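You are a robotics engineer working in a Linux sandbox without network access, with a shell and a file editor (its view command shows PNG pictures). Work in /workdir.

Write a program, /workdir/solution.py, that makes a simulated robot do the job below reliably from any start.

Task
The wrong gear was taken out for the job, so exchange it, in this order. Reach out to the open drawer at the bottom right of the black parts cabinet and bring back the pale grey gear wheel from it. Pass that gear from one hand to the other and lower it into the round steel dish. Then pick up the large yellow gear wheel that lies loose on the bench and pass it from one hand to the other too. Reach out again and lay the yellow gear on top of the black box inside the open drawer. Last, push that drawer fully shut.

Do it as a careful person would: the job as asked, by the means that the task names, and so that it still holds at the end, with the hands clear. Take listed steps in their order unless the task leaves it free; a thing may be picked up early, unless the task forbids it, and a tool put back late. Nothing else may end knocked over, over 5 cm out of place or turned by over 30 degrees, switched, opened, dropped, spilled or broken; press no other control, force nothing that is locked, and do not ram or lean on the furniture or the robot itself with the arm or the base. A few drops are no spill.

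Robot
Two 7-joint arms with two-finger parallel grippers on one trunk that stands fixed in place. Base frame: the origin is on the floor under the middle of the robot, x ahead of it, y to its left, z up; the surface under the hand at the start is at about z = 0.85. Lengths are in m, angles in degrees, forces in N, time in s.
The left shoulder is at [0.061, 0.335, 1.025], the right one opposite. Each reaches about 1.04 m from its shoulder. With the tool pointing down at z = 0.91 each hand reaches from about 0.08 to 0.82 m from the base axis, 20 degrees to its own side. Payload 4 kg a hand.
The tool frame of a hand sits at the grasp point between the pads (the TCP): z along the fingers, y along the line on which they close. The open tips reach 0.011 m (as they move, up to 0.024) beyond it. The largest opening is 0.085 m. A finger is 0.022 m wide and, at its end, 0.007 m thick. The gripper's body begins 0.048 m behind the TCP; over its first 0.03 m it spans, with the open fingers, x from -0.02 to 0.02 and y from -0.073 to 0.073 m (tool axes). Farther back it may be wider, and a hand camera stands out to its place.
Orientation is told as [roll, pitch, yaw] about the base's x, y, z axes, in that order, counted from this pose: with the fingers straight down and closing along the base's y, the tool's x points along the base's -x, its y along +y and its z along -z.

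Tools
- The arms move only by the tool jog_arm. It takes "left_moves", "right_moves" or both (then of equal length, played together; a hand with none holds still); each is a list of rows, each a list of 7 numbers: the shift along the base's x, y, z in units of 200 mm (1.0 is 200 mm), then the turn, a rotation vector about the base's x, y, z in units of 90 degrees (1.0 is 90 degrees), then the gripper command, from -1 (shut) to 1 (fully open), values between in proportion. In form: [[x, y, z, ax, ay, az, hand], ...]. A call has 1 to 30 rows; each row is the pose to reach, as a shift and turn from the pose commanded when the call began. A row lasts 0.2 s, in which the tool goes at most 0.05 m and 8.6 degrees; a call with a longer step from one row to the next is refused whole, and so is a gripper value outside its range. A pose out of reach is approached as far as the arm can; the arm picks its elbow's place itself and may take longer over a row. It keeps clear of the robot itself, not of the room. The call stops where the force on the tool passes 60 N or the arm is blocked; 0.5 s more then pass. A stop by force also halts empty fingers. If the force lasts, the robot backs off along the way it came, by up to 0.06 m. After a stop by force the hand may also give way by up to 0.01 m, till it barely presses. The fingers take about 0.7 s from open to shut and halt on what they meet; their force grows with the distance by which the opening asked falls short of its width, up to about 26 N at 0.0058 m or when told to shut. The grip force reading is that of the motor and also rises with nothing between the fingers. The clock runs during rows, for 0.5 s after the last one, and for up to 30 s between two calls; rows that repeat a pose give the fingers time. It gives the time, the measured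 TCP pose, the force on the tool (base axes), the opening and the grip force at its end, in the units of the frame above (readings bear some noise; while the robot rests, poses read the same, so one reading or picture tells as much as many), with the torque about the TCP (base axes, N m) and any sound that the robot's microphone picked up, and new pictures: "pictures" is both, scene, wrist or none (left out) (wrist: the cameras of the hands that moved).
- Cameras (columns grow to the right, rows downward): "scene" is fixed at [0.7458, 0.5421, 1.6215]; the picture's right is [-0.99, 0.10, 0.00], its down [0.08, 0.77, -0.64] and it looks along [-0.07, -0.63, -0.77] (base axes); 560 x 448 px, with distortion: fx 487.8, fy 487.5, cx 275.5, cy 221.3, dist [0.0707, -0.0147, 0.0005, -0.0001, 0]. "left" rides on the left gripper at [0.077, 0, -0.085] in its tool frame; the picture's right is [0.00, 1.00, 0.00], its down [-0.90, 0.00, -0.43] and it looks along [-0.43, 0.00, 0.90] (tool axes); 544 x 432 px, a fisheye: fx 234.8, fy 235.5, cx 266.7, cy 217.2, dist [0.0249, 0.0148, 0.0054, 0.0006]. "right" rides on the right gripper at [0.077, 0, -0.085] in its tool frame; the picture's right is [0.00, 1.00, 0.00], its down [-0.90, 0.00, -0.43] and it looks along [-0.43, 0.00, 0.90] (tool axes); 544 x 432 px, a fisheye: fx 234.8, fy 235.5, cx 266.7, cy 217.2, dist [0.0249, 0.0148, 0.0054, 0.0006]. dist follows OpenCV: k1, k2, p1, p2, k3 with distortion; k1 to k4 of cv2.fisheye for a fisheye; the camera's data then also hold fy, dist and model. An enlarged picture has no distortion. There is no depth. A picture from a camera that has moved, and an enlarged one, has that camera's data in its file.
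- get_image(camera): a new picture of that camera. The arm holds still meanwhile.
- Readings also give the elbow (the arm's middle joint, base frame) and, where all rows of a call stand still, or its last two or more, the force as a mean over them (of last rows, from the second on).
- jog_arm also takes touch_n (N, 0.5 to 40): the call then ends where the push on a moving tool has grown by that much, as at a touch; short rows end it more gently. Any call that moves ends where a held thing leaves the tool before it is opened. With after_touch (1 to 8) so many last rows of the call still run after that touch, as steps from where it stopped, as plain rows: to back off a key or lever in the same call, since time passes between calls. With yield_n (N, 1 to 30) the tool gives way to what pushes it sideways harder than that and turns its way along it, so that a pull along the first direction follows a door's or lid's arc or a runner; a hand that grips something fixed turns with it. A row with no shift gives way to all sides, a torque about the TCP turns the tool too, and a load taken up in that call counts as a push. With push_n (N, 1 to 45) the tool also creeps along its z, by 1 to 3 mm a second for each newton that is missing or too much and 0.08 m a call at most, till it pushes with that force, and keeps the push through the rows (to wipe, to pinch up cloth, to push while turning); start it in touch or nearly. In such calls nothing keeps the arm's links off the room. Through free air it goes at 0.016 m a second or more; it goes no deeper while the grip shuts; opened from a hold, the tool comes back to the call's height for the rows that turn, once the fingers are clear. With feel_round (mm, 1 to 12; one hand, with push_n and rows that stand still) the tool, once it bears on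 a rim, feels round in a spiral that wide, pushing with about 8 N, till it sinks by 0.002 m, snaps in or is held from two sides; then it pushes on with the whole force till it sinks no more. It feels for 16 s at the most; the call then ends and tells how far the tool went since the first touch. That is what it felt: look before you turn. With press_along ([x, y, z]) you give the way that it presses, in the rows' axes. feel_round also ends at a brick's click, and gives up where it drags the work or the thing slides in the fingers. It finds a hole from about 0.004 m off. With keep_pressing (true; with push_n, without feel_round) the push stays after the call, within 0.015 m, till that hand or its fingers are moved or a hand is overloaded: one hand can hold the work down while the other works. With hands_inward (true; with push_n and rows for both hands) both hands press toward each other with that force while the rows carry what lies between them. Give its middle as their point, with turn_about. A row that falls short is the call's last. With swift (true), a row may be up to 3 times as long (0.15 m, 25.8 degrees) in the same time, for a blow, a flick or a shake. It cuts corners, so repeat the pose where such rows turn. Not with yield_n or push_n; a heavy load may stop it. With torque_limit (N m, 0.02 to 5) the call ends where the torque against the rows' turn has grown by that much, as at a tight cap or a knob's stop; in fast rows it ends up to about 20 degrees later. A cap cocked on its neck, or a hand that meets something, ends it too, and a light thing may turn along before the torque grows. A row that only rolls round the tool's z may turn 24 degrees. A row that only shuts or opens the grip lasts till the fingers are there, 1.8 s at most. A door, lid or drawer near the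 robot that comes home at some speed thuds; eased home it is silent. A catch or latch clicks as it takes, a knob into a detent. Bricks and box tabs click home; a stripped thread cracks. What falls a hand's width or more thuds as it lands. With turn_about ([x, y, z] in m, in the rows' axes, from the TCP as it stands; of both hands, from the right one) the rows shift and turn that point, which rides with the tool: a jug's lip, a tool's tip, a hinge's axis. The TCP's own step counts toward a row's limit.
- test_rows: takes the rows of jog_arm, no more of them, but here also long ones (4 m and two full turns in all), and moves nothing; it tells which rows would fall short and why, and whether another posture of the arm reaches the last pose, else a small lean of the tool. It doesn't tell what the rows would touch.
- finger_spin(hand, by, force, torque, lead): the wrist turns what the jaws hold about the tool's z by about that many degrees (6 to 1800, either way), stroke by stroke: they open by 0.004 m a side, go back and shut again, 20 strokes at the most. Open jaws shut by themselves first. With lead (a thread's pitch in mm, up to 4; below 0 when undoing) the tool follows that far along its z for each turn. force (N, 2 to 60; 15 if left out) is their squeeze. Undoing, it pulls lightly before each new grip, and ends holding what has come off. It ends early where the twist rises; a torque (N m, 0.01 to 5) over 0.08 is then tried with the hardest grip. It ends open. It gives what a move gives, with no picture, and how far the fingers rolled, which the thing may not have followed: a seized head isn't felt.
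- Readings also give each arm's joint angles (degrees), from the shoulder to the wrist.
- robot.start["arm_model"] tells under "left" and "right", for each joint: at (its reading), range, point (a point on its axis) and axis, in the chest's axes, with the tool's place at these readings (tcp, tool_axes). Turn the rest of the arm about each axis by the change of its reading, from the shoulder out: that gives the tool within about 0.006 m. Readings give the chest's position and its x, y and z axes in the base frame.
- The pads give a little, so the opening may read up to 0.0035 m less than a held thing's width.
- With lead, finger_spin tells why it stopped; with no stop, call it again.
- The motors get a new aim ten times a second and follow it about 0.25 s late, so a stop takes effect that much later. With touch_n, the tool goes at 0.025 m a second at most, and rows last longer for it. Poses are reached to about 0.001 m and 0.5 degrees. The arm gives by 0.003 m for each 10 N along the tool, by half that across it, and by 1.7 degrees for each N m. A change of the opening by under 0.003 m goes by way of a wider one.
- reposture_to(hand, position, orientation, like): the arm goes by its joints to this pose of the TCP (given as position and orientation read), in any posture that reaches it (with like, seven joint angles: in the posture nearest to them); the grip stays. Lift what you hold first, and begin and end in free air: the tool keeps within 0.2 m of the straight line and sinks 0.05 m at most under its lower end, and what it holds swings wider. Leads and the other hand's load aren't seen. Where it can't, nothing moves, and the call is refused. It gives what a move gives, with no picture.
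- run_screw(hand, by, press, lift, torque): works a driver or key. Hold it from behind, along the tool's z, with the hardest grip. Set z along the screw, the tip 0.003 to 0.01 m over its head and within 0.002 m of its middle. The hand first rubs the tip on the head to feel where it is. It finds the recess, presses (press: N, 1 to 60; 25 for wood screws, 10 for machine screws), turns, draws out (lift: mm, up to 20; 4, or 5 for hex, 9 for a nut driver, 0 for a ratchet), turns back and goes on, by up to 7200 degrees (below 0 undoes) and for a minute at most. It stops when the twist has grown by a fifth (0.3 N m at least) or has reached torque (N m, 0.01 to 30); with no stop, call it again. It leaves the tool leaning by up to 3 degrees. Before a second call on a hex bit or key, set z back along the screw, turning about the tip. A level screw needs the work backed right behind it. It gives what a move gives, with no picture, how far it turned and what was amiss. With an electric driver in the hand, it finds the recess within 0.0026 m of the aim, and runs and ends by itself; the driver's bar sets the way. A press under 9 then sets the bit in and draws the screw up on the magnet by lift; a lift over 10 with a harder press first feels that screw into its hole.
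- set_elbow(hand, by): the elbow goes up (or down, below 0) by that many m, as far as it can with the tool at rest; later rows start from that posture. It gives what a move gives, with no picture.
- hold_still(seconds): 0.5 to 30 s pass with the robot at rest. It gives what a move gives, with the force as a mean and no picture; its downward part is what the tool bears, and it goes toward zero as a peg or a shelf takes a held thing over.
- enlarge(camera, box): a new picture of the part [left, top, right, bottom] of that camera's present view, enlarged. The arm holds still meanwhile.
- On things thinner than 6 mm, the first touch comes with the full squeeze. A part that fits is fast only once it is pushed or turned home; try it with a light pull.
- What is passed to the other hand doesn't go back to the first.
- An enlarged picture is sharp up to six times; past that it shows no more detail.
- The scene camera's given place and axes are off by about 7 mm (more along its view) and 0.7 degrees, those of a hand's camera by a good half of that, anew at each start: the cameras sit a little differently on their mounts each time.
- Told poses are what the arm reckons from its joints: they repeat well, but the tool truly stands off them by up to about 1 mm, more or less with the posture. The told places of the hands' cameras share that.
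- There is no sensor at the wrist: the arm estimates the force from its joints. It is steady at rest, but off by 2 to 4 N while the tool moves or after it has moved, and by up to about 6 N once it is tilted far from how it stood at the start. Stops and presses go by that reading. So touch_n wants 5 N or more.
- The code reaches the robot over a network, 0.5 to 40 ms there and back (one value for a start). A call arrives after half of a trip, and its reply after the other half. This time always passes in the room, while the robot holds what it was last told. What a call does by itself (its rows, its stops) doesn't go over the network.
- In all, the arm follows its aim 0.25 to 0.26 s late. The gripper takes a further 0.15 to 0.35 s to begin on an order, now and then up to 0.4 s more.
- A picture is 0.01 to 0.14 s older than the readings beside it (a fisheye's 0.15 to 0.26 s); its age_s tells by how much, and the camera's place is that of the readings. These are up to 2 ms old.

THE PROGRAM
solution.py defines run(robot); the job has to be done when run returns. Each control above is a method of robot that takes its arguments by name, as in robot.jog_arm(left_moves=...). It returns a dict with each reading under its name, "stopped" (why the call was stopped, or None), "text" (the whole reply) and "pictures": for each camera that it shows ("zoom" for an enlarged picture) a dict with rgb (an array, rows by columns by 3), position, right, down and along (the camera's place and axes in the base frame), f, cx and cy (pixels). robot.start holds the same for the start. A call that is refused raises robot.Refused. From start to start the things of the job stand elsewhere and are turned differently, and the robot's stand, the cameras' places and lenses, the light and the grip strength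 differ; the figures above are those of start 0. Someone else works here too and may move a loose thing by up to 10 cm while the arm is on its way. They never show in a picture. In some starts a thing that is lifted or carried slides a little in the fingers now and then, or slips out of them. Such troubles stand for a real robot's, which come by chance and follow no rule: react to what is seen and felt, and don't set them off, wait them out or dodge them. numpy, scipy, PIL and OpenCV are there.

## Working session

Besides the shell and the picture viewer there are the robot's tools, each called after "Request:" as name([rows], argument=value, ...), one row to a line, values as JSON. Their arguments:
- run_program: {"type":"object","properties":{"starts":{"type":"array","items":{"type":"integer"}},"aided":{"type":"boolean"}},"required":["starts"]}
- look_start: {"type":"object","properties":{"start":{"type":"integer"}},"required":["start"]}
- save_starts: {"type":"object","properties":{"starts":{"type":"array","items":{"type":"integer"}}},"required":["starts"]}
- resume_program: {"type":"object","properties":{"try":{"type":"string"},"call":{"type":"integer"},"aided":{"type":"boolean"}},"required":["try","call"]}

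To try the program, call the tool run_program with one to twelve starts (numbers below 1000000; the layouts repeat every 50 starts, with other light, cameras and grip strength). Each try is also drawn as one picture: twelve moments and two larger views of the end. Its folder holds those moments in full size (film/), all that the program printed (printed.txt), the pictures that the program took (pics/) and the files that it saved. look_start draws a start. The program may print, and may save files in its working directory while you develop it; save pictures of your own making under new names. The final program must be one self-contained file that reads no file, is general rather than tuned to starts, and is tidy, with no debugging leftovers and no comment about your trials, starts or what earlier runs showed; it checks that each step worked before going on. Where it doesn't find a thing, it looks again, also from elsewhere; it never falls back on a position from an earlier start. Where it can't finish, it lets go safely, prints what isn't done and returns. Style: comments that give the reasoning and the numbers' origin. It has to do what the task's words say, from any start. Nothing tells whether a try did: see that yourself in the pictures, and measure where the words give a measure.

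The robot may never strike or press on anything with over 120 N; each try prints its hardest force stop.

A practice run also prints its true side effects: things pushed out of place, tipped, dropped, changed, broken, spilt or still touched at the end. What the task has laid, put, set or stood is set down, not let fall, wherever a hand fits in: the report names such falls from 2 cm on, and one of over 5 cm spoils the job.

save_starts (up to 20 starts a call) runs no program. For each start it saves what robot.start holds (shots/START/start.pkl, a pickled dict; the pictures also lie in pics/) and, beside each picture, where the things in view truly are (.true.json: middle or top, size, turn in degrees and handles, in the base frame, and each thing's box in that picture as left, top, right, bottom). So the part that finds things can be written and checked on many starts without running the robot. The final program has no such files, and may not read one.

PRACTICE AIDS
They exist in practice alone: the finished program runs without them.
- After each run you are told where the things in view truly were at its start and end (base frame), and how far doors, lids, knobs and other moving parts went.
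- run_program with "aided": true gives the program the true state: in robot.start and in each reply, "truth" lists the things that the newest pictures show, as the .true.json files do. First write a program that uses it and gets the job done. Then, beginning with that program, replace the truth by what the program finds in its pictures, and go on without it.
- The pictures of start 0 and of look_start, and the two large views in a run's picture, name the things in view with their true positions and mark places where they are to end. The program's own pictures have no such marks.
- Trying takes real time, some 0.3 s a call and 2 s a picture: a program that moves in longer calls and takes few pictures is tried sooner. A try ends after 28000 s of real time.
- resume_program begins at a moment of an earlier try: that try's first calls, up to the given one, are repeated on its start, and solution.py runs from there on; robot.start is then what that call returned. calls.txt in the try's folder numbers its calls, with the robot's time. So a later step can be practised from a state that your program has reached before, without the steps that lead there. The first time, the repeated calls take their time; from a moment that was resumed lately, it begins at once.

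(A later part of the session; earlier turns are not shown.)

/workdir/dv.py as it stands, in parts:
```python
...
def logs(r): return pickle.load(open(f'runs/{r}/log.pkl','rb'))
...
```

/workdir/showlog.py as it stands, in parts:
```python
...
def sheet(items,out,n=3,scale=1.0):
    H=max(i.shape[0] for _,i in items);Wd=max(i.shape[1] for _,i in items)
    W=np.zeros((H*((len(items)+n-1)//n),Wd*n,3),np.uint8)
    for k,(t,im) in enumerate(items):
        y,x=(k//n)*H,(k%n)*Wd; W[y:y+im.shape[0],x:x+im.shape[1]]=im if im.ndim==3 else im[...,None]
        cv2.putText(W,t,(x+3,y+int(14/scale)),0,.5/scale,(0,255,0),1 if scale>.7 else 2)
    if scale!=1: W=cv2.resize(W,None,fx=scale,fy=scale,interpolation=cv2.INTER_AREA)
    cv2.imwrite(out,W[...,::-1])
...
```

View /workdir/a.png

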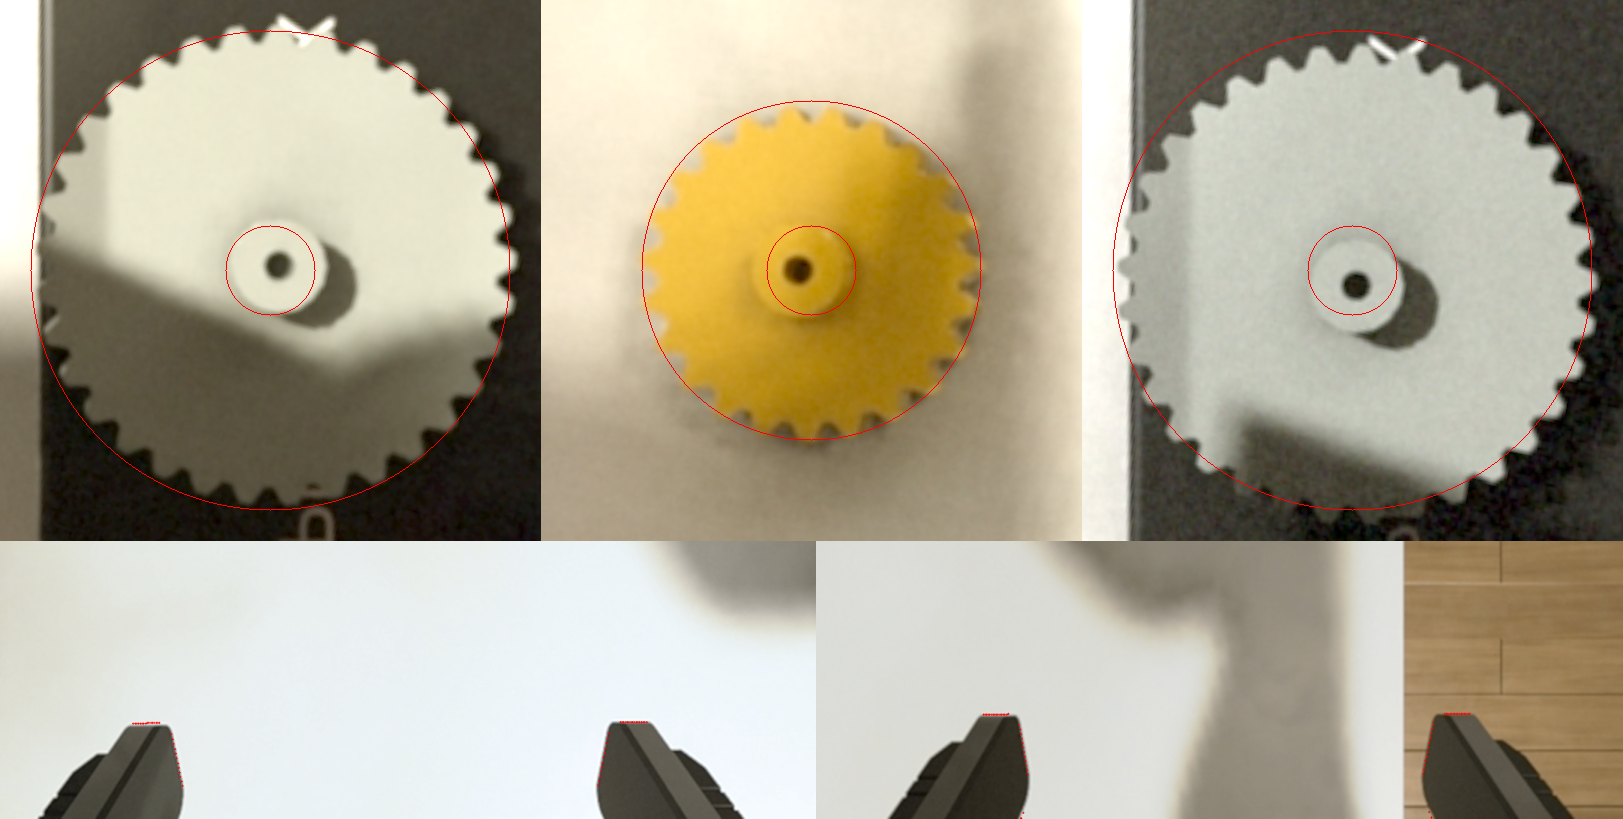

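```bash
cd /workdir && cat dev/p1_base.py
```

```text
"""Exchange two gear wheels between a cabinet drawer, a steel dish and the bench.

Lengths are in m, angles in degrees; poses are 4x4 matrices in the base frame.

Both gears are gripped by the rim. A gear passed between hands that face each
other arrives upside down. That does no harm in the dish, where the hand has to
come straight down, so the grey gear is passed that way. The yellow gear is to
lie hub up as it did before, so the second hand takes it from the side, in the
gear's own plane, and lays it down edge first.
"""
import itertools
from collections import namedtuple

import cv2
import numpy as np
from scipy import ndimage, optimize, signal
from scipy.spatial.transform import Rotation

# ---------------------------------------------------------------- the things
# Sizes are measured from enlarged pictures and by touch. No place is assumed.

BENCH = 0.85                    # height of the bench top, from the robot's description
Gear = namedtuple("Gear", "name diameter disc teeth")   # disc: thickness without the hub
GREY = Gear("grey gear", 0.048, 0.007, 32)
YELLOW = Gear("yellow gear", 0.034, 0.006, 24)
HUB_HEIGHT, HUB_RADIUS, BORE_RADIUS = 0.004, 0.0045, 0.0015     # the hub is on one side only
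DISH_RIM, DISH_RIM_RADIUS = BENCH + 0.035, 0.051
DISH_FLOOR, DISH_FLOOR_RADIUS = BENCH + 0.004, 0.042
BOX_TOP, BOX_DEPTH, BOX_WIDTH = BENCH + 0.048, 0.056, 0.092
# The drawer's frame sits in the middle of the box's top, with x into the cabinet.
DRAWER_FRONT, DRAWER_TRAVEL = -0.043, 0.115
DRAWER_SOLIDS = [               # (low corner, high corner) in that frame
    ((-0.056, -0.066, -0.03), (-0.040, 0.066, 0.021)),      # front wall with its lip
    ((-0.043, -0.075, -0.03), (0.075, -0.061, 0.021)),      # side walls
    ((-0.043, 0.061, -0.03), (0.075, 0.075, 0.021)),
    ((0.060, -0.080, -0.05), (0.250, 0.450, 0.400)),        # cabinet, with the other drawers' lips
]

# ----------------------------------------------------------------- the robot

SIDE = {"left": 1, "right": -1}
FULL_OPEN = 0.085
PAD_HALF = 0.011                # half the width of a finger
WRIST_BACK = 0.3095             # wrist centre behind the TCP, from the arm model
EASY_REACH, FULL_REACH = 0.715, 0.733   # shoulder to wrist; a straight arm spans 0.735
UP = np.array([0.0, 0.0, 1.0])
TOOL_DOWN = np.diag([-1.0, 1.0, -1.0])  # tool axes at a told orientation of zero


class Trouble(Exception):
    """A step can't be done."""


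# ------------------------------------------------------------------ geometry

def unit(vector):
    return vector / np.linalg.norm(vector, axis=-1, keepdims=True)


def turn(axis, degrees):
    return Rotation.from_rotvec(np.radians(degrees) * np.asarray(axis, float)).as_matrix()


def turn_between(first, second):
    """Rotation vector (radians, base axes) from one pose's axes to another's."""
    return Rotation.from_matrix(second[:3, :3] @ first[:3, :3].T).as_rotvec()


def frame(place=(0, 0, 0), axes=np.eye(3)):
    pose = np.eye(4)
    pose[:3, :3], pose[:3, 3] = axes, place
    return pose


def shifted(pose, by):
    return frame(pose[:3, 3] + by, pose[:3, :3])


def into(pose, points):
    """Points given in a frame, expressed in the frame's parent."""
    return np.asarray(points, float) @ pose[:3, :3].T + pose[:3, 3]


def apart(first, second):
    """Distance between two places, seen from above."""
    return float(np.linalg.norm(np.asarray(first)[:2] - np.asarray(second)[:2]))


def tool_axes(heading, lean):
    """Fingers pointing down and `lean` degrees towards `heading`, pads upright.

    The camera is then on the upper side, where it looks down on the work and
    stays clear of the bench.
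    """
    return turn(UP, heading) @ turn([0, 1, 0], -lean) @ np.diag([1.0, -1.0, -1.0])


def tip_reach(opening):
    """How far the fingertips stand beyond the TCP.

    The fingers swing on 57.5 mm links, which gives the stated 0.011 when open
    and 0.024 when shut.
    """
    return np.sqrt(0.0575 ** 2 - (opening / 2 - 0.0055) ** 2) - 0.033


def hand_points(opening):
    """Points over the outer edges of a hand (tool frame), for clearance checks."""
    tip, inner = tip_reach(opening), opening / 2
    edges = []
    for x, y in itertools.product((-1, 1), repeat=2):
        edges += [(np.multiply(a, (x, y, 1)), np.multiply(b, (x, y, 1))) for a, b in (
            ((PAD_HALF, inner, tip), (PAD_HALF, inner, tip - 0.038)),               # pad
            ((PAD_HALF, inner + 0.008, tip), (PAD_HALF, inner + 0.008, tip - 0.033)),
            ((0.0135, inner + 0.008, tip - 0.033), (0.0135, inner + 0.031, tip - 0.047)),
            ((0.0135, inner + 0.031, tip - 0.047), (0.0135, 0.070, -0.075)),        # outer links
            ((0.0195, inner + 0.014, tip - 0.039), (0.0195, 0.020, -0.078)),        # inner link
            ((0.0195, inner + 0.002, tip - 0.039), (0.0195, 0.007, -0.078)),
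            ((0.046, 0.0, -0.078), (0.046, 0.0, -WRIST_BACK)),                      # wrist
            ((0.033, 0.033, -0.078), (0.033, 0.033, -WRIST_BACK)),
            ((0.0, 0.046, -0.078), (0.0, 0.046, -WRIST_BACK)))]
    for y in (-0.02, 0.02):
        edges += [((-0.055, y, -0.075), (-0.055, y, -0.115)),                       # block
                  ((0.090, y, -0.072), (0.103, y, -0.100)),                         # camera
                  ((0.090, y, -0.072), (0.046, y, -0.090)),
                  ((0.085, 2 * y, -0.135), (0.085, 2 * y, -0.165))]                 # wrist's housing
    return np.vstack([np.linspace(a, b, 9) for a, b in edges])


# -------------------------------------------------------------------- motion

class Arm:
    """One arm: its kinematics, its readings and its moves."""

    def __init__(self, robot, name, readings):
        self.robot, self.name, self.readings = robot, name, readings
        self.side = SIDE[name]
        model = robot.start["arm_model"][name]
        self.chest = frame(readings["chest position"], np.array(readings["chest axes"]).T)
        self.zero, self.limits = np.array(model["at"]), np.array(model["range"])
        self.axes, self.pivots = unit(np.array(model["axis"])), np.array(model["point"])
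        self.tcp = frame(model["tcp"], Rotation.from_matrix(np.array(model["tool_axes"]).T).as_matrix())
        self.shoulder = into(self.chest, self.pivots[1])
        self.aim = self.pose            # the commanded pose, from which rows count
        self.opening = FULL_OPEN        # the commanded opening
        self.lens_shift = np.zeros(3)   # true minus told place of its camera, tool axes
        self.holding = None             # the Gear in its fingers

    @property
    def pose(self):
        told = Rotation.from_euler("xyz", self.readings[self.name + "_orientation"], degrees=True)
        return frame(self.readings[self.name + "_position"], told.as_matrix() @ TOOL_DOWN)

    @property
    def width(self):
        return self.readings[self.name + "_grip_width"]

    @property
    def joints(self):
        return np.array(self.readings[self.name + "_joint angles"])

    def stretch(self, pose):
        """Distance from the shoulder to the wrist for this tool pose."""
        return np.linalg.norm(pose[:3, 3] - WRIST_BACK * pose[:3, 2] - self.shoulder)

    def forward(self, joints):
        """Tool pose, and every joint's point and axis."""
        chain, points, axes = self.chest, [], []
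        turns = Rotation.from_rotvec(self.axes * np.radians(joints - self.zero)[:, None]).as_matrix()
        for axis, pivot, turned in zip(self.axes, self.pivots, turns):
            points.append(into(chain, pivot))
            axes.append(chain[:3, :3] @ axis)
            chain = chain @ frame(pivot - turned @ pivot, turned)
        return chain @ self.tcp, np.array(points), np.array(axes)

    def posture(self, pose):
        """Joint angles for a pose, or None if there are none.

        Always the same family: elbow up and 30 degrees outwards, shoulder and
        wrist bent forwards. Left to itself the arm drifts towards its joint
        limits over a series of large turns.
        """
        if self.stretch(pose) > FULL_REACH:
            return None
        line = unit(pose[:3, 3] - WRIST_BACK * pose[:3, 2] - self.shoulder)
        across = turn(line, -30 * self.side) @ unit(np.cross(UP, line))
        joints = np.array([-20.0, 30, -30, 80, 0, 70, 0])
        for _ in range(80):
            now, points, axes = self.forward(joints)
            # 0.3 m per radian weighs turns against shifts.
            error = np.r_[pose[:3, 3] - now[:3, 3], 0.3 * turn_between(now, pose),
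                          (self.shoulder - points[3]) @ across]
            if np.linalg.norm(error[:6]) < 5e-4 and abs(error[6]) < 0.02:
                break
            swing = np.cross(axes, points[3] - points) @ across * (np.arange(7) < 3)
            slopes = np.vstack([np.cross(axes, now[:3, 3] - points).T, 0.3 * axes.T, swing])
            step = np.degrees(np.linalg.solve(slopes.T @ slopes + 1e-5 * np.eye(7), slopes.T @ error))
            joints += step * min(1.0, 20 / np.abs(step).max())
            joints[3] = np.clip(joints[3], *self.limits[3])
            for bend in (1, 5):         # a joint bent backwards has a twin that is bent forwards
                if joints[bend] < 0:
                    joints[bend - 1:bend + 2] += 180, -2 * joints[bend], 180
            joints = (joints + 180) % 360 - 180
        else:
            return None
        return joints if self.slack(joints) > 0 else None

    def slack(self, joints):
        """Degrees left to the nearest joint limit."""
        return min((joints - self.limits[:, 0]).min(), (self.limits[:, 1] - joints).min())

    def note(self, reply):
        """Keep the readings of a reply; says whether the call ran to its end."""
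        self.readings.update(reply)
        if reply["stopped"]:
            self.aim = self.pose
        return not reply["stopped"]

    def jog(self, goal, step=0.035, **options):
        """Go straight to a pose in rows of `step`; says whether it got through unstopped."""
        begin, turned = self.aim, turn_between(self.aim, goal)
        way = goal[:3, 3] - begin[:3, 3]
        count = int(max(np.linalg.norm(way) / step, np.degrees(np.linalg.norm(turned)) / 7)) + 1
        for done in range(0, count, 25):
            shares = np.arange(1, min(25, count - done) + 1) / count
            rows = [[*(way * share / 0.2), *(turned * share / (np.pi / 2)), 2 * self.opening / FULL_OPEN - 1]
                    for share in shares]
            self.aim = frame(self.aim[:3, 3] + way * shares[-1],
                             Rotation.from_rotvec(turned * shares[-1]).as_matrix() @ self.aim[:3, :3])
            if not self.note(self.robot.jog_arm(**{self.name + "_moves": np.array(rows).tolist()}, **options)):
                return False
        return True

    def go(self, goal, step=0.035):
        """A straight move through free air, checked for having arrived."""
        for _ in range(2):              # a gear that leaves the fingers ends a call, so try twice
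            self.jog(goal, step)
            if np.linalg.norm(self.pose[:3, 3] - goal[:3, 3]) < 0.006:
                return
            self.aim = self.pose
        raise Trouble(f"the {self.name} hand didn't get to {goal[:3, 3].round(3)}")

    def settle(self, goal):
        """Take out the millimetre that joint friction leaves after a move."""
        miss = goal[:3, 3] - self.pose[:3, 3]
        if np.linalg.norm(miss) > 0.0007:
            self.jog(shifted(self.aim, miss))

    def grip(self, opening):
        self.opening = float(np.clip(opening, 0, FULL_OPEN))
        self.jog(self.aim)

    def travel(self, goal, depth=0):
        """A long move by the joints, which ends in the posture of `posture`.

        Joint moves bow away from the straight line; one that would bow by over
        3 cm is split at its middle.
        """
        joints = self.posture(goal)
        if joints is None:
            raise Trouble(f"the {self.name} hand can't reach {goal[:3, 3].round(3)}")
        middle = self.forward((self.joints + joints) / 2)[0]
        straight = frame((self.pose[:3, 3] + goal[:3, 3]) / 2, middle[:3, :3])
        bow = np.linalg.norm(middle[:3, 3] - straight[:3, 3])
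        if bow > 0.03 and depth < 3 and self.posture(straight) is not None:
            self.travel(straight, depth + 1)
            self.travel(goal, depth + 1)
            return
        told = Rotation.from_matrix(goal[:3, :3] @ TOOL_DOWN).as_euler("xyz", degrees=True)
        try:
            reply = self.robot.reposture_to(hand=self.name, position=goal[:3, 3].tolist(),
                                            orientation=told.tolist(), like=joints.tolist())
        except self.robot.Refused:
            self.go(goal)
            return
        self.aim = goal
        if not self.note(reply):
            self.go(goal)
```

```bash
cd /workdir && cat dev/p2_vision.py && cat dv.py && cat showlog.py && ls runs shots | head -80
```

```text
# ------------------------------------------------------------------ pictures
# Things are found by their outlines alone, whichever side of an edge is the
# brighter, since the light, the shadows and the steel's reflections all vary.
# An outline is an array of (point, direction along the edge) pairs.

def edge_field(image, blur):
    """Per pixel: the edge's direction as a complex number of doubled angle, and its strength.

    Doubling the angle makes dark-to-bright and bright-to-dark alike. The number
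    nears size 1 on a clear edge and fades where the slope is mere grain.
    """
    smooth = cv2.GaussianBlur(image.astype(np.float32), (0, 0), blur)
    slope = (cv2.Sobel(smooth, cv2.CV_32F, 1, 0) + 1j * cv2.Sobel(smooth, cv2.CV_32F, 0, 1)) / 8
    energy = (np.abs(slope) ** 2).sum(axis=2)
    grain = 4 * np.median(energy[image.any(axis=2)]) + 0.1 if image.any() else 1.0
    return -(slope ** 2).sum(axis=2) / (energy + grain), np.sqrt(energy)


class View:
    """A picture with the camera that took it."""

    def __init__(self, picture, pose=None):
        self.rgb = picture["rgb"]
        self.focal = np.array([picture["f"], picture.get("fy", picture["f"])])
        self.centre = np.array([picture["cx"], picture["cy"]])
        self.model, self.dist = picture.get("model"), picture.get("dist")
        axes = np.column_stack([picture["right"], picture["down"], picture["along"]])
        self.pose = frame(picture["position"], axes) if pose is None else pose
        self.size = np.array(self.rgb.shape[1::-1])
        self.fields = {}

    def project(self, points):
        """Pixels of points in the base frame; far outside for what lies behind the lens."""
        local = (np.asarray(points) - self.pose[:3, 3]) @ self.pose[:3, :3]
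        flat = local[..., :2] / np.maximum(local[..., 2:], 1e-4)
        radius = np.linalg.norm(flat, axis=-1, keepdims=True) + 1e-9
        if self.model == "fisheye":
            angle = np.arctan(radius)
            flat = flat / radius * angle * np.polyval([*self.dist[::-1], 1], angle ** 2)
        elif self.model:                # the tangential terms come to under half a pixel
            flat = flat * np.polyval([self.dist[1], self.dist[0], 1], np.minimum(radius, 1) ** 2)
        return flat * self.focal + self.centre

    def sees(self, points):
        pixels = self.project(points)
        return ((pixels >= 0) & (pixels <= self.size - 1)).all(axis=-1)

    def rectified(self, plane, half, pixel):
        """The picture as it falls on a plane, `half` (x, y) each way from its origin.

        Also gives the base-frame point of each new pixel.
        """
        x, y = (np.arange(-int(h / pixel), int(h / pixel) + 1) * pixel for h in np.broadcast_to(half, 2))
        points = into(plane, np.stack([*np.meshgrid(x, y), np.zeros((len(y), len(x)))], axis=-1))
        pixels = np.clip(self.project(points), -9, 9999).astype(np.float32)
        coarser = pixel * self.focal[0] / np.linalg.norm(plane[:3, 3] - self.pose[:3, 3])
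        source = cv2.GaussianBlur(self.rgb.astype(np.float32), (0, 0), 0.1 + 0.4 * coarser)
        return cv2.remap(source, pixels, None, cv2.INTER_LINEAR), points

    def matches(self, plane, half, pixel, outlines):
        """How well each flat outline fits (0 to 1) at each place of a plane, and those places."""
        margin = np.abs(outlines[0][:, 0]).max() * 1.1 + 2 * pixel
        image, points = self.rectified(plane, np.add(half, margin), pixel)
        field = edge_field(image, 1.0)[0] * ndimage.minimum_filter(self.sees(points), 7)
        reach, scores = int(margin / pixel), []
        for outline in outlines:
            kernel = np.zeros((2 * reach + 1,) * 2, np.complex64)
            column, row = np.round(outline[:, 0, :2].T / pixel).astype(int) + reach
            np.add.at(kernel, (row, column), (outline[:, 1, 0] + 1j * outline[:, 1, 1]) ** 2 / len(outline))
            scores.append(signal.correlate(field, kernel, "valid", "fft").real)
        return np.array(scores), points[reach:-reach, reach:-reach]

    def support(self, outline, blur, sharpen=0.0):
        """Per point of an outline in the base frame: how well an edge agrees with it.

        With `sharpen` the edge's strength counts too, which gives the sum a
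        narrow peak.
        """
        if (blur, sharpen) not in self.fields:
            field, strength = edge_field(self.rgb, blur)
            self.fields[blur, sharpen] = field * strength ** sharpen
        pixels = self.project(outline[:, 0])
        along = self.project(outline[:, 0] + 1e-4 * outline[:, 1]) - pixels
        seen = ndimage.map_coordinates(self.fields[blur, sharpen], pixels.T[::-1], order=1)
        return (seen * np.exp(-2j * np.arctan2(along[:, 1], along[:, 0]))).real

    def fit(self, outline_at, steps, blurs=(2.0, 1.0)):
        """The parameters, from zero on, at which an outline lies best on the picture's edges."""
        best = np.zeros(len(steps))
        for blur in blurs:
            best = optimize.minimize(
                lambda trial: -self.support(outline_at(trial * steps), blur, 0.5).mean(), best,
                method="Nelder-Mead", options={"xatol": 0.03, "fatol": 1, "maxfev": 500,
                                               "initial_simplex": best + np.eye(len(steps) + 1, len(steps), -1)}).x
        return best * steps


def peaks(score, points, spacing, count):
    """The best `count` local maxima of a score map, as (score, place)."""
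    rows, columns = np.nonzero((score == ndimage.maximum_filter(score, spacing)) & (score > 0.05))
    order = np.argsort(-score[rows, columns])[:count]
    return [(score[rows[k], columns[k]], points[rows[k], columns[k]]) for k in order]


def placed(pose, outline):
    return np.stack([into(pose, outline[:, 0]), outline[:, 1] @ pose[:3, :3].T], axis=1)


def line(start, end, count):
    points = np.linspace(start, end, count)
    return np.stack([points, np.tile(unit(points[-1] - points[0]), (count, 1))], axis=1)


def ring(radius, height=0.0, count=120):
    angles = np.arange(count) * 2 * np.pi / count
    cos, sin, zero = np.cos(angles), np.sin(angles), np.zeros(count)
    return np.stack([np.c_[radius * cos, radius * sin, zero + height], np.c_[-sin, cos, zero]], axis=1)


def finger_outline(opening):
    """The edges of both fingertips that a hand's camera sees against the background (tool frame)."""
    tip, inner = tip_reach(opening), opening / 2
    # The corners are rounded, so the top edge stands 0.8 mm short both ways.
    one = np.vstack([line((0.0102, inner + 0.0015, tip - 0.0008), (0.0102, inner + 0.0065, tip - 0.0008), 16),
                     line((0.007, inner, tip), (-0.006, inner, tip), 12),
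                     line((-PAD_HALF, inner, tip - 0.006), (-PAD_HALF, inner, tip - 0.022), 12)])
    return np.vstack([one, one * (1, -1, 1)])
import pickle,numpy as np,cv2,glob,json,time
from lib import *
from showlog import sheet
np.set_printoptions(suppress=True,linewidth=200,precision=3)
def logs(r): return pickle.load(open(f'runs/{r}/log.pkl','rb'))
def truth(e,n,D=None):
    c=[t for t in e['truth'] if n in t['name'] and (D is None or abs(max(t['size'])-D)<.004)]
    return c[0] if c else None
def draw(v,*outs,gamma=.6,s=1):
    im=(255*(v.rgb/255.)**gamma).astype('uint8'); im=cv2.resize(im,None,fx=s,fy=s,interpolation=cv2.INTER_CUBIC)
    for k,o in enumerate(outs):
        for p in (v.project(o[:,0])+.5)*s-.5:
            if np.abs(p).max()<5000: cv2.circle(im,(int(round(p[0])),int(round(p[1]))),0 if s==1 else 1,[(255,0,0),(0,255,0),(0,80,255)][k%3],-1)
    return im
def calib(e):
    v=View(e['pic']); T=e['poses'][e['cam']]; o=placed(T,finger_outline(e['w'][e['cam']]))
    at=lambda s: o-np.array([v.pose[:3,:3]@s,[0,0,0]])
    g=np.arange(-.010,.0101,.001)
    s0=max((np.array(s) for s in itertools.product(g,g,g[::3])),key=lambda s:v.support(at(s),2.0,.5).mean())
    s=s0+v.fit(lambda d:at(s0+d),[.0005,.0005,.001])
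    return np.linalg.inv(T)@v.pose@frame(s),s,v.support(at(s),1.0).mean(),draw(v,at(s),s=2)[150:520]
import sys,pickle,numpy as np,cv2
def sheet(items,out,n=3,scale=1.0):
    H=max(i.shape[0] for _,i in items);Wd=max(i.shape[1] for _,i in items)
    W=np.zeros((H*((len(items)+n-1)//n),Wd*n,3),np.uint8)
    for k,(t,im) in enumerate(items):
        y,x=(k//n)*H,(k%n)*Wd; W[y:y+im.shape[0],x:x+im.shape[1]]=im if im.ndim==3 else im[...,None]
        cv2.putText(W,t,(x+3,y+int(14/scale)),0,.5/scale,(0,255,0),1 if scale>.7 else 2)
    if scale!=1: W=cv2.resize(W,None,fx=scale,fy=scale,interpolation=cv2.INTER_AREA)
    cv2.imwrite(out,W[...,::-1])
if __name__=='__main__':
    L=pickle.load(open(sys.argv[1]+'/log.pkl','rb'))
    sheet([(e['tag']+' '+e['cam'],e['pic']['rgb']) for e in L if e['tag'] in sys.argv[2:] or e['tag']+':'+e['cam'] in sys.argv[2:]],'a.png',4,.8)
runs:
002_start1
004_start2
004_start22
005_start2
006_start3
007_start3
008_start0
008_start17

shots:
0
1
10
11
12
13
14
15
16
17
18
19
2
20
21
22
23
24
25
26
27
28
29
3
4
5
6
7
8
9
```

```bash
cd /workdir && cat dev/p3_exp.py
```

```text
import pickle
def up_in_tool(lean): return tool_axes(0,lean).T@UP
def tip_grip(gear,lean,beyond=0.0):
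    t=np.radians(lean); h=gear.disc/2+beyond
    off=(min(h/max(np.tan(t),1e-6),2*PAD_HALF*np.cos(t))-h*np.tan(t))/2
    A=tool_axes(0,lean).T
    return frame(np.array([-PAD_HALF,0,tip_reach(gear.diameter)])+A@[off,0,h],A)
def side_grip(gear,lean=90):
    return frame([0,0,tip_reach(gear.diameter)-0.009],tool_axes(0,lean).T)
inv=np.linalg.inv
def clearance(points,drawer,dish):
    gaps=[1.]
    if drawer is not None:
        local=into(inv(drawer),points)
        for lo,hi in DRAWER_SOLIDS:
            d=np.maximum(np.array(lo)-local,local-hi)
            gaps.append((np.linalg.norm(np.maximum(d,0),axis=1)+np.minimum(d.max(1),0)).min())
    if dish is not None:
        r=np.linalg.norm(points[:,:2]-dish[:2],axis=1)
        gaps.append(np.hypot(r-DISH_RIM_RADIUS,np.maximum(points[:,2]-DISH_RIM,0)).min())
    return min(gaps)
def meeting(giver,taker,held,take,flip,spot):
    best=None
    for sg,roll in itertools.product((1,-1),range(-90,91,15)):
        F=frame(axes=turn(UP,90*sg)@(np.diag([1.,-1,-1]) if flip else np.eye(3)))
        A,B=inv(held),F@inv(take)
        d=unit(A[:3,2]-B[:3,2])*-giver.side
        f=A[:3,2]+B[:3,2]+.05*(A[:3,0]+B[:3,0]); f=unit(f-d*(f@d))
        W=frame(axes=turn([0,1,0],roll)@np.array([f,d,np.cross(f,d)]))
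        pts=np.vstack([into(W@T,hand_points(.06)) for T in (A,B)])
        G=shifted(W,[spot[0],spot[1],BENCH+.08-pts[:,2].min()])
        qs=[giver.posture(G@A),taker.posture(G@B)]
        if any(q is None for q in qs): continue
        sl=min(giver.slack(qs[0]),taker.slack(qs[1]))
        cost=(G[2,3]-BENCH)*300+3*max(0,25-sl)+sum(abs(q[6]) for q in qs)*.1+sum(max(0,25-q[5]) for q in qs)
        if best is None or cost<best[0]: best=(cost,G,F,sg,roll,qs)
    print('meeting',round(best[0],1),best[1][:3,3].round(3),best[3:5],[q.round() for q in best[5]])
    return best[1:3]
def run(robot):
    rd=dict(robot.start); arms={n:Arm(robot,n,rd) for n in SIDE}; log=[]
    def other(a): return arms['left' if a.name=='right' else 'right']
    def shot(cam,tag,zoom=None):
        r=robot.get_image(camera=cam) if zoom is None else robot.enlarge(camera=cam,box=zoom)
        pic=list(r['pictures'].values())[0]
        log.append(dict(tag=tag,cam=cam,pic=pic,truth=r.get('truth'),poses={h:arms[h].pose for h in SIDE},w={h:arms[h].width for h in SIDE}))
        return r.get('truth',[])
    def get(T,n,D=None):
        c=[t for t in T if n in t['name'] and (D is None or abs(max(t['size'])-D)<.004)]
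        return c[0] if c else None
    def inhand(a,gear,tag):
        t=get(shot(a.name,tag,[170,190,370,390]),'gear wheel',gear.diameter)
        print(f"t{rd['clock']:.0f}",tag,a.name,'w',a.width,'in tool',t and ((into(inv(a.pose),t['centre'])*1000).round(1),t['tilt']),a.joints.round())
        return t
    T=robot.start['truth']
    dish=np.array(get(T,'dish')['centre']); box=np.array(get(T,'project')['centre']); drawer=frame([*box[:2],BOX_TOP])
    spots={GREY:np.r_[get(T,'gear wheel',.048)['centre'][:2],BOX_TOP+.0035],YELLOW:np.r_[get(T,'gear wheel',.034)['centre'][:2],BENCH+.003]}
    def park(a): a.travel(frame([.38,.45*a.side,1.13],tool_axes(0,10)))
    def stance(a,spot,gear,leans,heads,grip,tiltw=1):
        best=None; pts=hand_points(gear.diameter+.012)
        for th,ps in itertools.product(leans,heads):
            R=tool_axes(ps,th); H=grip(th); P=frame(spot-R@H[:3,3],R)
            st=max(a.stretch(P),a.stretch(shifted(P,UP*.04))); cl=clearance(into(P,pts),drawer,dish)
            c=tiltw*th+.2*abs(ps)+3000*max(0,st-EASY_REACH)+5000*max(0,.007-cl)+1000*(st>FULL_REACH)
            if best is None or c<best[0]: best=(c,P,th,ps,round(st,3),round(cl,4))
        return best
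    def above(P,back,up): return shifted(P,-P[:3,2]*[1,1,0]*back+UP*up)
    def pick(a,gear,s):
        P=s[1]; D=gear.diameter; a.grip(D+.02)
        a.travel(above(P,.1,.1)); shot(a.name,'hover'); shot(a.name,'hoverz',[170,110,370,310])
        a.go(above(P,0,.03)); shot(a.name,'prez',[170,170,370,370])
        a.opening=D+.012; a.go(above(P,0,.003),.012); a.settle(above(P,0,.003))
        ok=a.jog(shifted(a.aim,-UP*.008),.002,touch_n=8); d=a.pose[:3,3]-P[:3,3]
        adv=(tip_reach(D)-tip_reach(D+.012))*-P[2,2]
        print('touch',ok,(d*1000).round(1),'surface',round((d[2]+adv)*1000,1))
        a.jog(shifted(P,UP*(d[2]+adv+.0003))); a.grip(0); print('closed',((a.pose[:3,3]-P[:3,3])*1000).round(1))
        inhand(a,gear,'shut'); a.go(above(P,0,.035),.015); inhand(a,gear,'lift'); a.go(above(P,.14,.09)); return tip_grip(gear,s[2])
    def handover(a,gear,held,take,flip):
        b=other(a); D=gear.diameter
        G,F=meeting(a,b,held,take,flip,[min(box[0]-.22,.6),.04]); A=G@inv(held); B=G@F@inv(take)
        way=-(G@F)[:3,2] if flip else B[:3,2]
        b.grip(D+.022); a.travel(A); t=inhand(a,gear,'meet'); b.travel(shifted(B,-way*.08))
        t=inhand(a,gear,'meet2'); G=a.pose@held
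        if t: 
            nt=np.array(t['centre'])-G[:3,2]*.002; print('gear off',((nt-G[:3,3])*1000).round(1))
            if np.linalg.norm(nt-G[:3,3])>.002: G[:3,3]=nt
        B=G@F@inv(take); b.go(shifted(B,-way*.03)); shot(b.name,'meetb',[170,170,370,370])
        ok=b.jog(B,.006); b.settle(B); print('in',ok,((b.pose[:3,3]-B[:3,3])*1000).round(1),rd['left_contact_force'],rd['right_contact_force'])
        b.grip(0); print('both',a.width,b.width,rd['left_contact_force'],rd['right_contact_force']); shot('scene','both')
        a.grip(D+.016); a.go(shifted(a.aim,G[:3,2]*.06),.015); inhand(b,gear,'passed'); park(a); return b
    def place(a,gear,s):
        P=s[1]; a.travel(above(P,.1,.1)); shot(a.name,'phover'); inhand(a,gear,'carry')
        a.go(above(P,0,.045)); shot(a.name,'ppre'); a.go(above(P,0,.005),.012)
        ok=a.jog(shifted(a.aim,-UP*.011),.002,touch_n=8); print('touch',ok,((a.pose[:3,3]-P[:3,3])*1000).round(1)); inhand(a,gear,'down')
        a.jog(a.pose); a.grip(gear.diameter+.008); inhand(a,gear,'let go'); a.go(above(P,0,.05),.012); T=shot(a.name,'left'); print(get(T,'gear wheel',gear.diameter)); shot(a.name,'leftz',[170,150,370,350]); a.go(above(P,.12,.1))
    try:
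        for a in arms.values(): a.go(shifted(a.aim,[0,.3*a.side-a.aim[1,3],0]))
        for a in arms.values():
            a.travel(frame([.5,.2*a.side,1.1],tool_axes(0,25))); shot(a.name,'survey'); shot(a.name,'fingers',[140,190,400,380]); park(a)
        o=[]
        for a in arms.values():
            s1=stance(a,spots[GREY],GREY,range(28,56),range(-15,16,5),lambda th:tip_grip(GREY,th))
            s2=stance(other(a),np.r_[dish[:2],DISH_FLOOR+.0075],GREY,range(0,40,2),range(-50,51,10),lambda th:tip_grip(GREY,th,.002))
            o.append((s1[0]+s2[0]+a.side*5,a,s1,s2)); print(a.name,round(o[-1][0]),s1[2:],s2[2:])
        _,a,s1,s2=min(o,key=lambda x:x[0])
        held=pick(a,GREY,s1); b=handover(a,GREY,held,tip_grip(GREY,s2[2],.002),True); place(b,GREY,s2)
        o=[]; spots[YELLOW][:2]=get(shot('scene','again'),'gear wheel',.034)['centre'][:2]
        for a in arms.values():
            s1=stance(a,spots[YELLOW],YELLOW,range(0,50,2),range(-50,51,10),lambda th:tip_grip(YELLOW,th))
            s2=stance(other(a),into(drawer,[.008,0,.014]),YELLOW,range(40,58),range(-15,16,5),lambda th:side_grip(YELLOW),-1)
            o.append((s1[0]+s2[0]+a.side*5,a,s1,s2)); print(a.name,round(o[-1][0]),s1[2:],s2[2:])
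        _,a,s1,s2=min(o,key=lambda x:x[0])
        if a is not b: park(b)
        held=pick(a,YELLOW,s1); b=handover(a,YELLOW,held,side_grip(YELLOW),False); place(b,YELLOW,s2)
        a=arms['left' if box[1]>0 else 'right']
        if a is not b: park(b)
        R=tool_axes(0,58); a.grip(0); tp=R@[0.011,0,tip_reach(0)]
        at=lambda x,z=0: frame(into(drawer,[DRAWER_FRONT+x,0,z])-tp,R)
        print('stretch',a.stretch(at(.115)))
        a.travel(at(-.06,.06)); shot(a.name,'push_hover'); a.go(at(-.03),.02); a.jog(at(.10),.008,touch_n=15); print(rd[a.name+'_contact_force'],(a.pose-at(0))[:3,3].round(4))
        ok=a.jog(at(.13),.002,touch_n=12); print('shut',ok,(a.pose-at(0))[:3,3].round(4),rd['text'][-200:] if 'sound' in rd['text'] else '')
        a.go(at(.0,.05)); shot(a.name,'pushed'); park(a); shot('scene','end')
    finally:
        pickle.dump(log,open('log.pkl','wb'))
```

```bash
cd /workdir && cat dev/p1_base.py dev/p2_vision.py > lib.py && python3 -c "
from dv import *
items=[]
for s in (0,5,11,17,23,28):
    st=pickle.load(open(f'shots/{s}/start.pkl','rb'))
    items.append((str(s),st['pictures']['scene']['rgb']))
sheet(items,'a.png',3)
print(st.keys()); print({k:(v if k!='rgb' else v.shape) for k,v in st['pictures']['scene'].items()})
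print(open('shots/0/pics/000_scene.true.json').read()[:3000])
"
```

```text
dict_keys(['stopped', 'text', 'clock', 'left_position', 'left_orientation', 'left_contact_force', 'left_ft_torque', 'left_grip_width', 'left_grip_force', 'left_joint angles', 'left_elbow', 'right_position', 'right_orientation', 'right_contact_force', 'right_ft_torque', 'right_grip_width', 'right_grip_force', 'right_joint angles', 'right_elbow', 'chest position', 'chest axes', 'pictures', 'arm_model'])
{'position': array([ 0.759, -0.793,  1.706]), 'right': array([0.972, 0.237, 0.   ]), 'down': array([ 0.144, -0.59 , -0.795]), 'along': array([-0.188,  0.772, -0.607]), 'f': 595.2, 'cx': 275.5, 'cy': 221.3, 'fy': 594.9, 'dist': array([ 0.071, -0.015,  0.001, -0.   ,  0.   ]), 'model': 'radial', 'age_s': 0.079, 'rgb': (448, 560, 3)}
{"time_s": 0.0, "things": [{"name": "large gear wheel", "centre": [0.923, 0.019, 0.903], "size": [0.048, 0.048, 0.011], "yaw": -90.0, "tilt": 0, "foot_top_z": [0.898, 0.909], "box": [132, 248, 160, 272]}, {"name": "parts dish", "centre": [0.76, 0.13, 0.867], "size": [0.104, 0.101, 0.035], "yaw": -121.0, "tilt": 0, "foot_top_z": [0.85, 0.885], "box": [211, 284, 272, 343]}, {"name": "large gear wheel", "centre": [0.81, -0.076, 0.855], "size": [0.034, 0.034, 0.01], "yaw": -84.0, "tilt": 0, "foot_top_z": [0.85, 0.86], "box": [202, 222, 219, 237]}, {"name": "project box", "centre": [0.927, 0.021, 0.886], "size": [0.092, 0.056, 0.024], "yaw": -90.0, "tilt": 0, "foot_top_z": [0.874, 0.898], "box": [126, 241, 163, 281]}, {"name": "bottom-row far-right drawer", "centre": [0.953, 0.021, 0.889], "handles": [[0.876, 0.021, 0.916]], "moves": "slides", "axis": [-1.0, 0.0, 0.0], "now": 0.115, "shut_open": [0.0, 0.118], "box": [92, 226, 175, 300]}]}
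```

View /workdir/a.png

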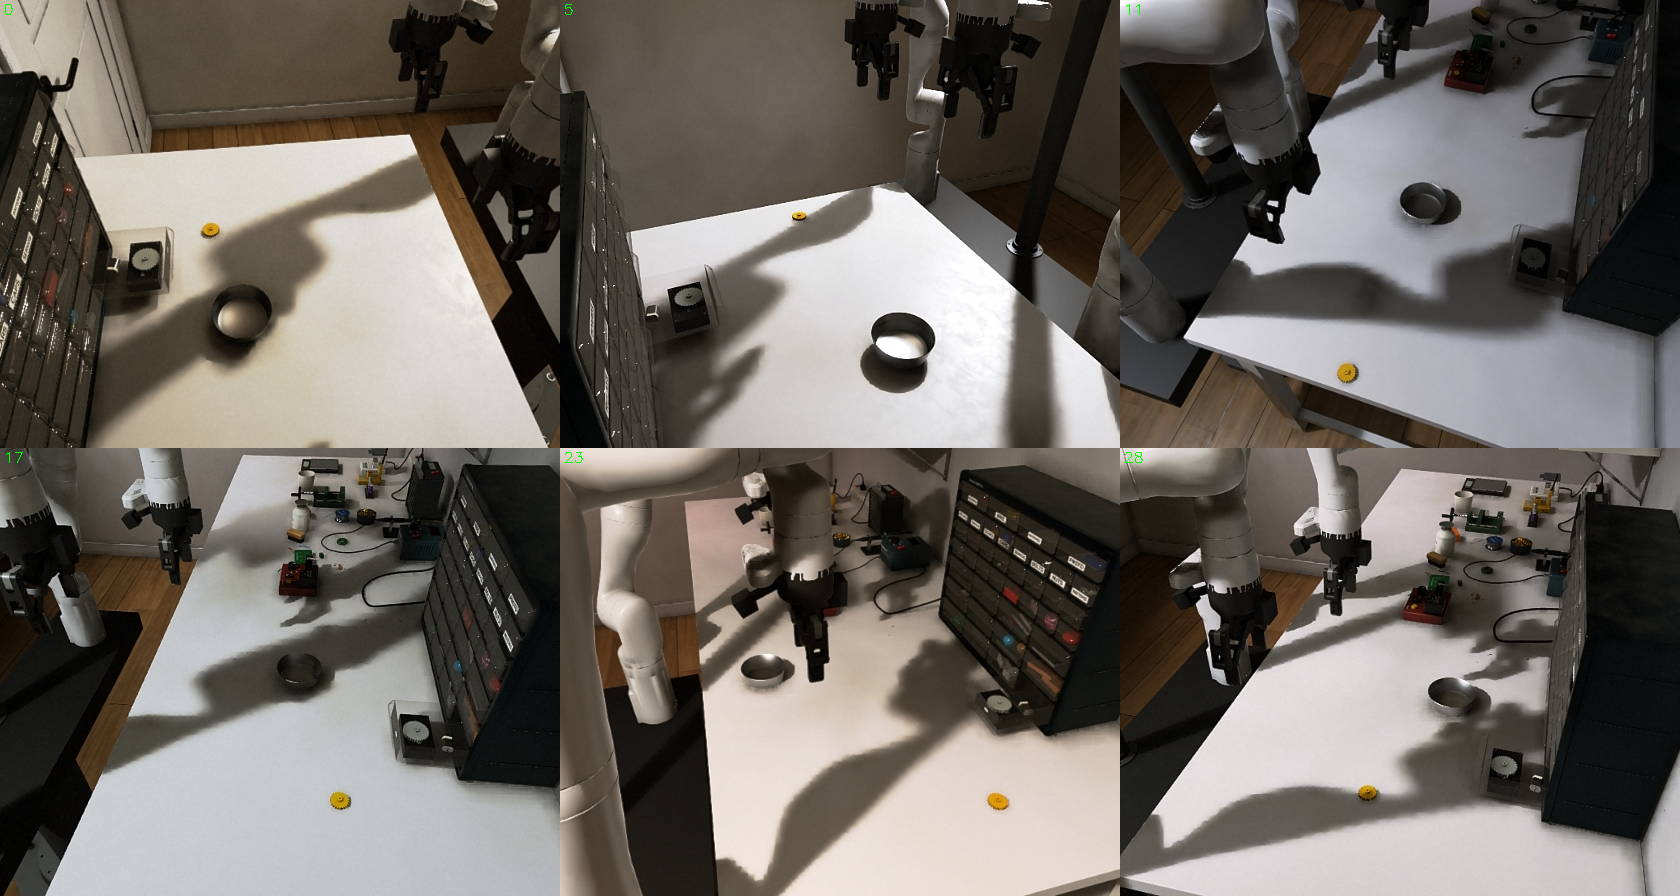

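```bash
cd /workdir && python3 -c "
from dv import *
for r in ('008_start0','008_start17'):
    L=logs(r); print([(i,e['tag'],e['cam'][0]) for i,e in enumerate(L)])
L=logs('008_start17')
sheet([(str(i)+e['tag']+' '+e['cam'],(255*(e['pic']['rgb']/255.)**.7).astype('uint8')) for i,e in enumerate(L)],'a.png',8,.45)
"
```

```text
[(0, 'survey', 'l'), (1, 'fingers', 'l'), (2, 'survey', 'r'), (3, 'fingers', 'r'), (4, 'hover', 'r'), (5, 'hoverz', 'r'), (6, 'prez', 'r'), (7, 'shut', 'r'), (8, 'lift', 'r'), (9, 'meet', 'r'), (10, 'meet2', 'r'), (11, 'meetb', 'l'), (12, 'both', 's'), (13, 'passed', 'l'), (14, 'phover', 'l'), (15, 'carry', 'l'), (16, 'ppre', 'l'), (17, 'down', 'l'), (18, 'let go', 'l'), (19, 'left', 'l'), (20, 'leftz', 'l'), (21, 'again', 's'), (22, 'hover', 'r'), (23, 'hoverz', 'r'), (24, 'prez', 'r'), (25, 'shut', 'r'), (26, 'lift', 'r'), (27, 'meet', 'r'), (28, 'meet2', 'r'), (29, 'meetb', 'l'), (30, 'both', 's'), (31, 'passed', 'l'), (32, 'phover', 'l'), (33, 'carry', 'l'), (34, 'ppre', 'l'), (35, 'down', 'l'), (36, 'let go', 'l'), (37, 'left', 'l'), (38, 'leftz', 'l'), (39, 'push_hover', 'l'), (40, 'pushed', 'l'), (41, 'end', 's')]
[(0, 'survey', 'l'), (1, 'fingers', 'l'), (2, 'survey', 'r'), (3, 'fingers', 'r'), (4, 'hover', 'r'), (5, 'hoverz', 'r'), (6, 'prez', 'r'), (7, 'shut', 'r'), (8, 'lift', 'r'), (9, 'meet', 'r'), (10, 'meet2', 'r'), (11, 'meetb', 'l'), (12, 'both', 's'), (13, 'passed', 'l'), (14, 'phover', 'l'), (15, 'carry', 'l'), (16, 'ppre', 'l'), (17, 'down', 'l'), (18, 'let go', 'l'), (19, 'left', 'l'), (20, 'leftz', 'l'), (21, 'again', 's'), (22, 'hover', 'r'), (23, 'hoverz', 'r'), (24, 'prez', 'r'), (25, 'shut', 'r'), (26, 'lift', 'r'), (27, 'meet', 'r'), (28, 'meet2', 'r')]
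```

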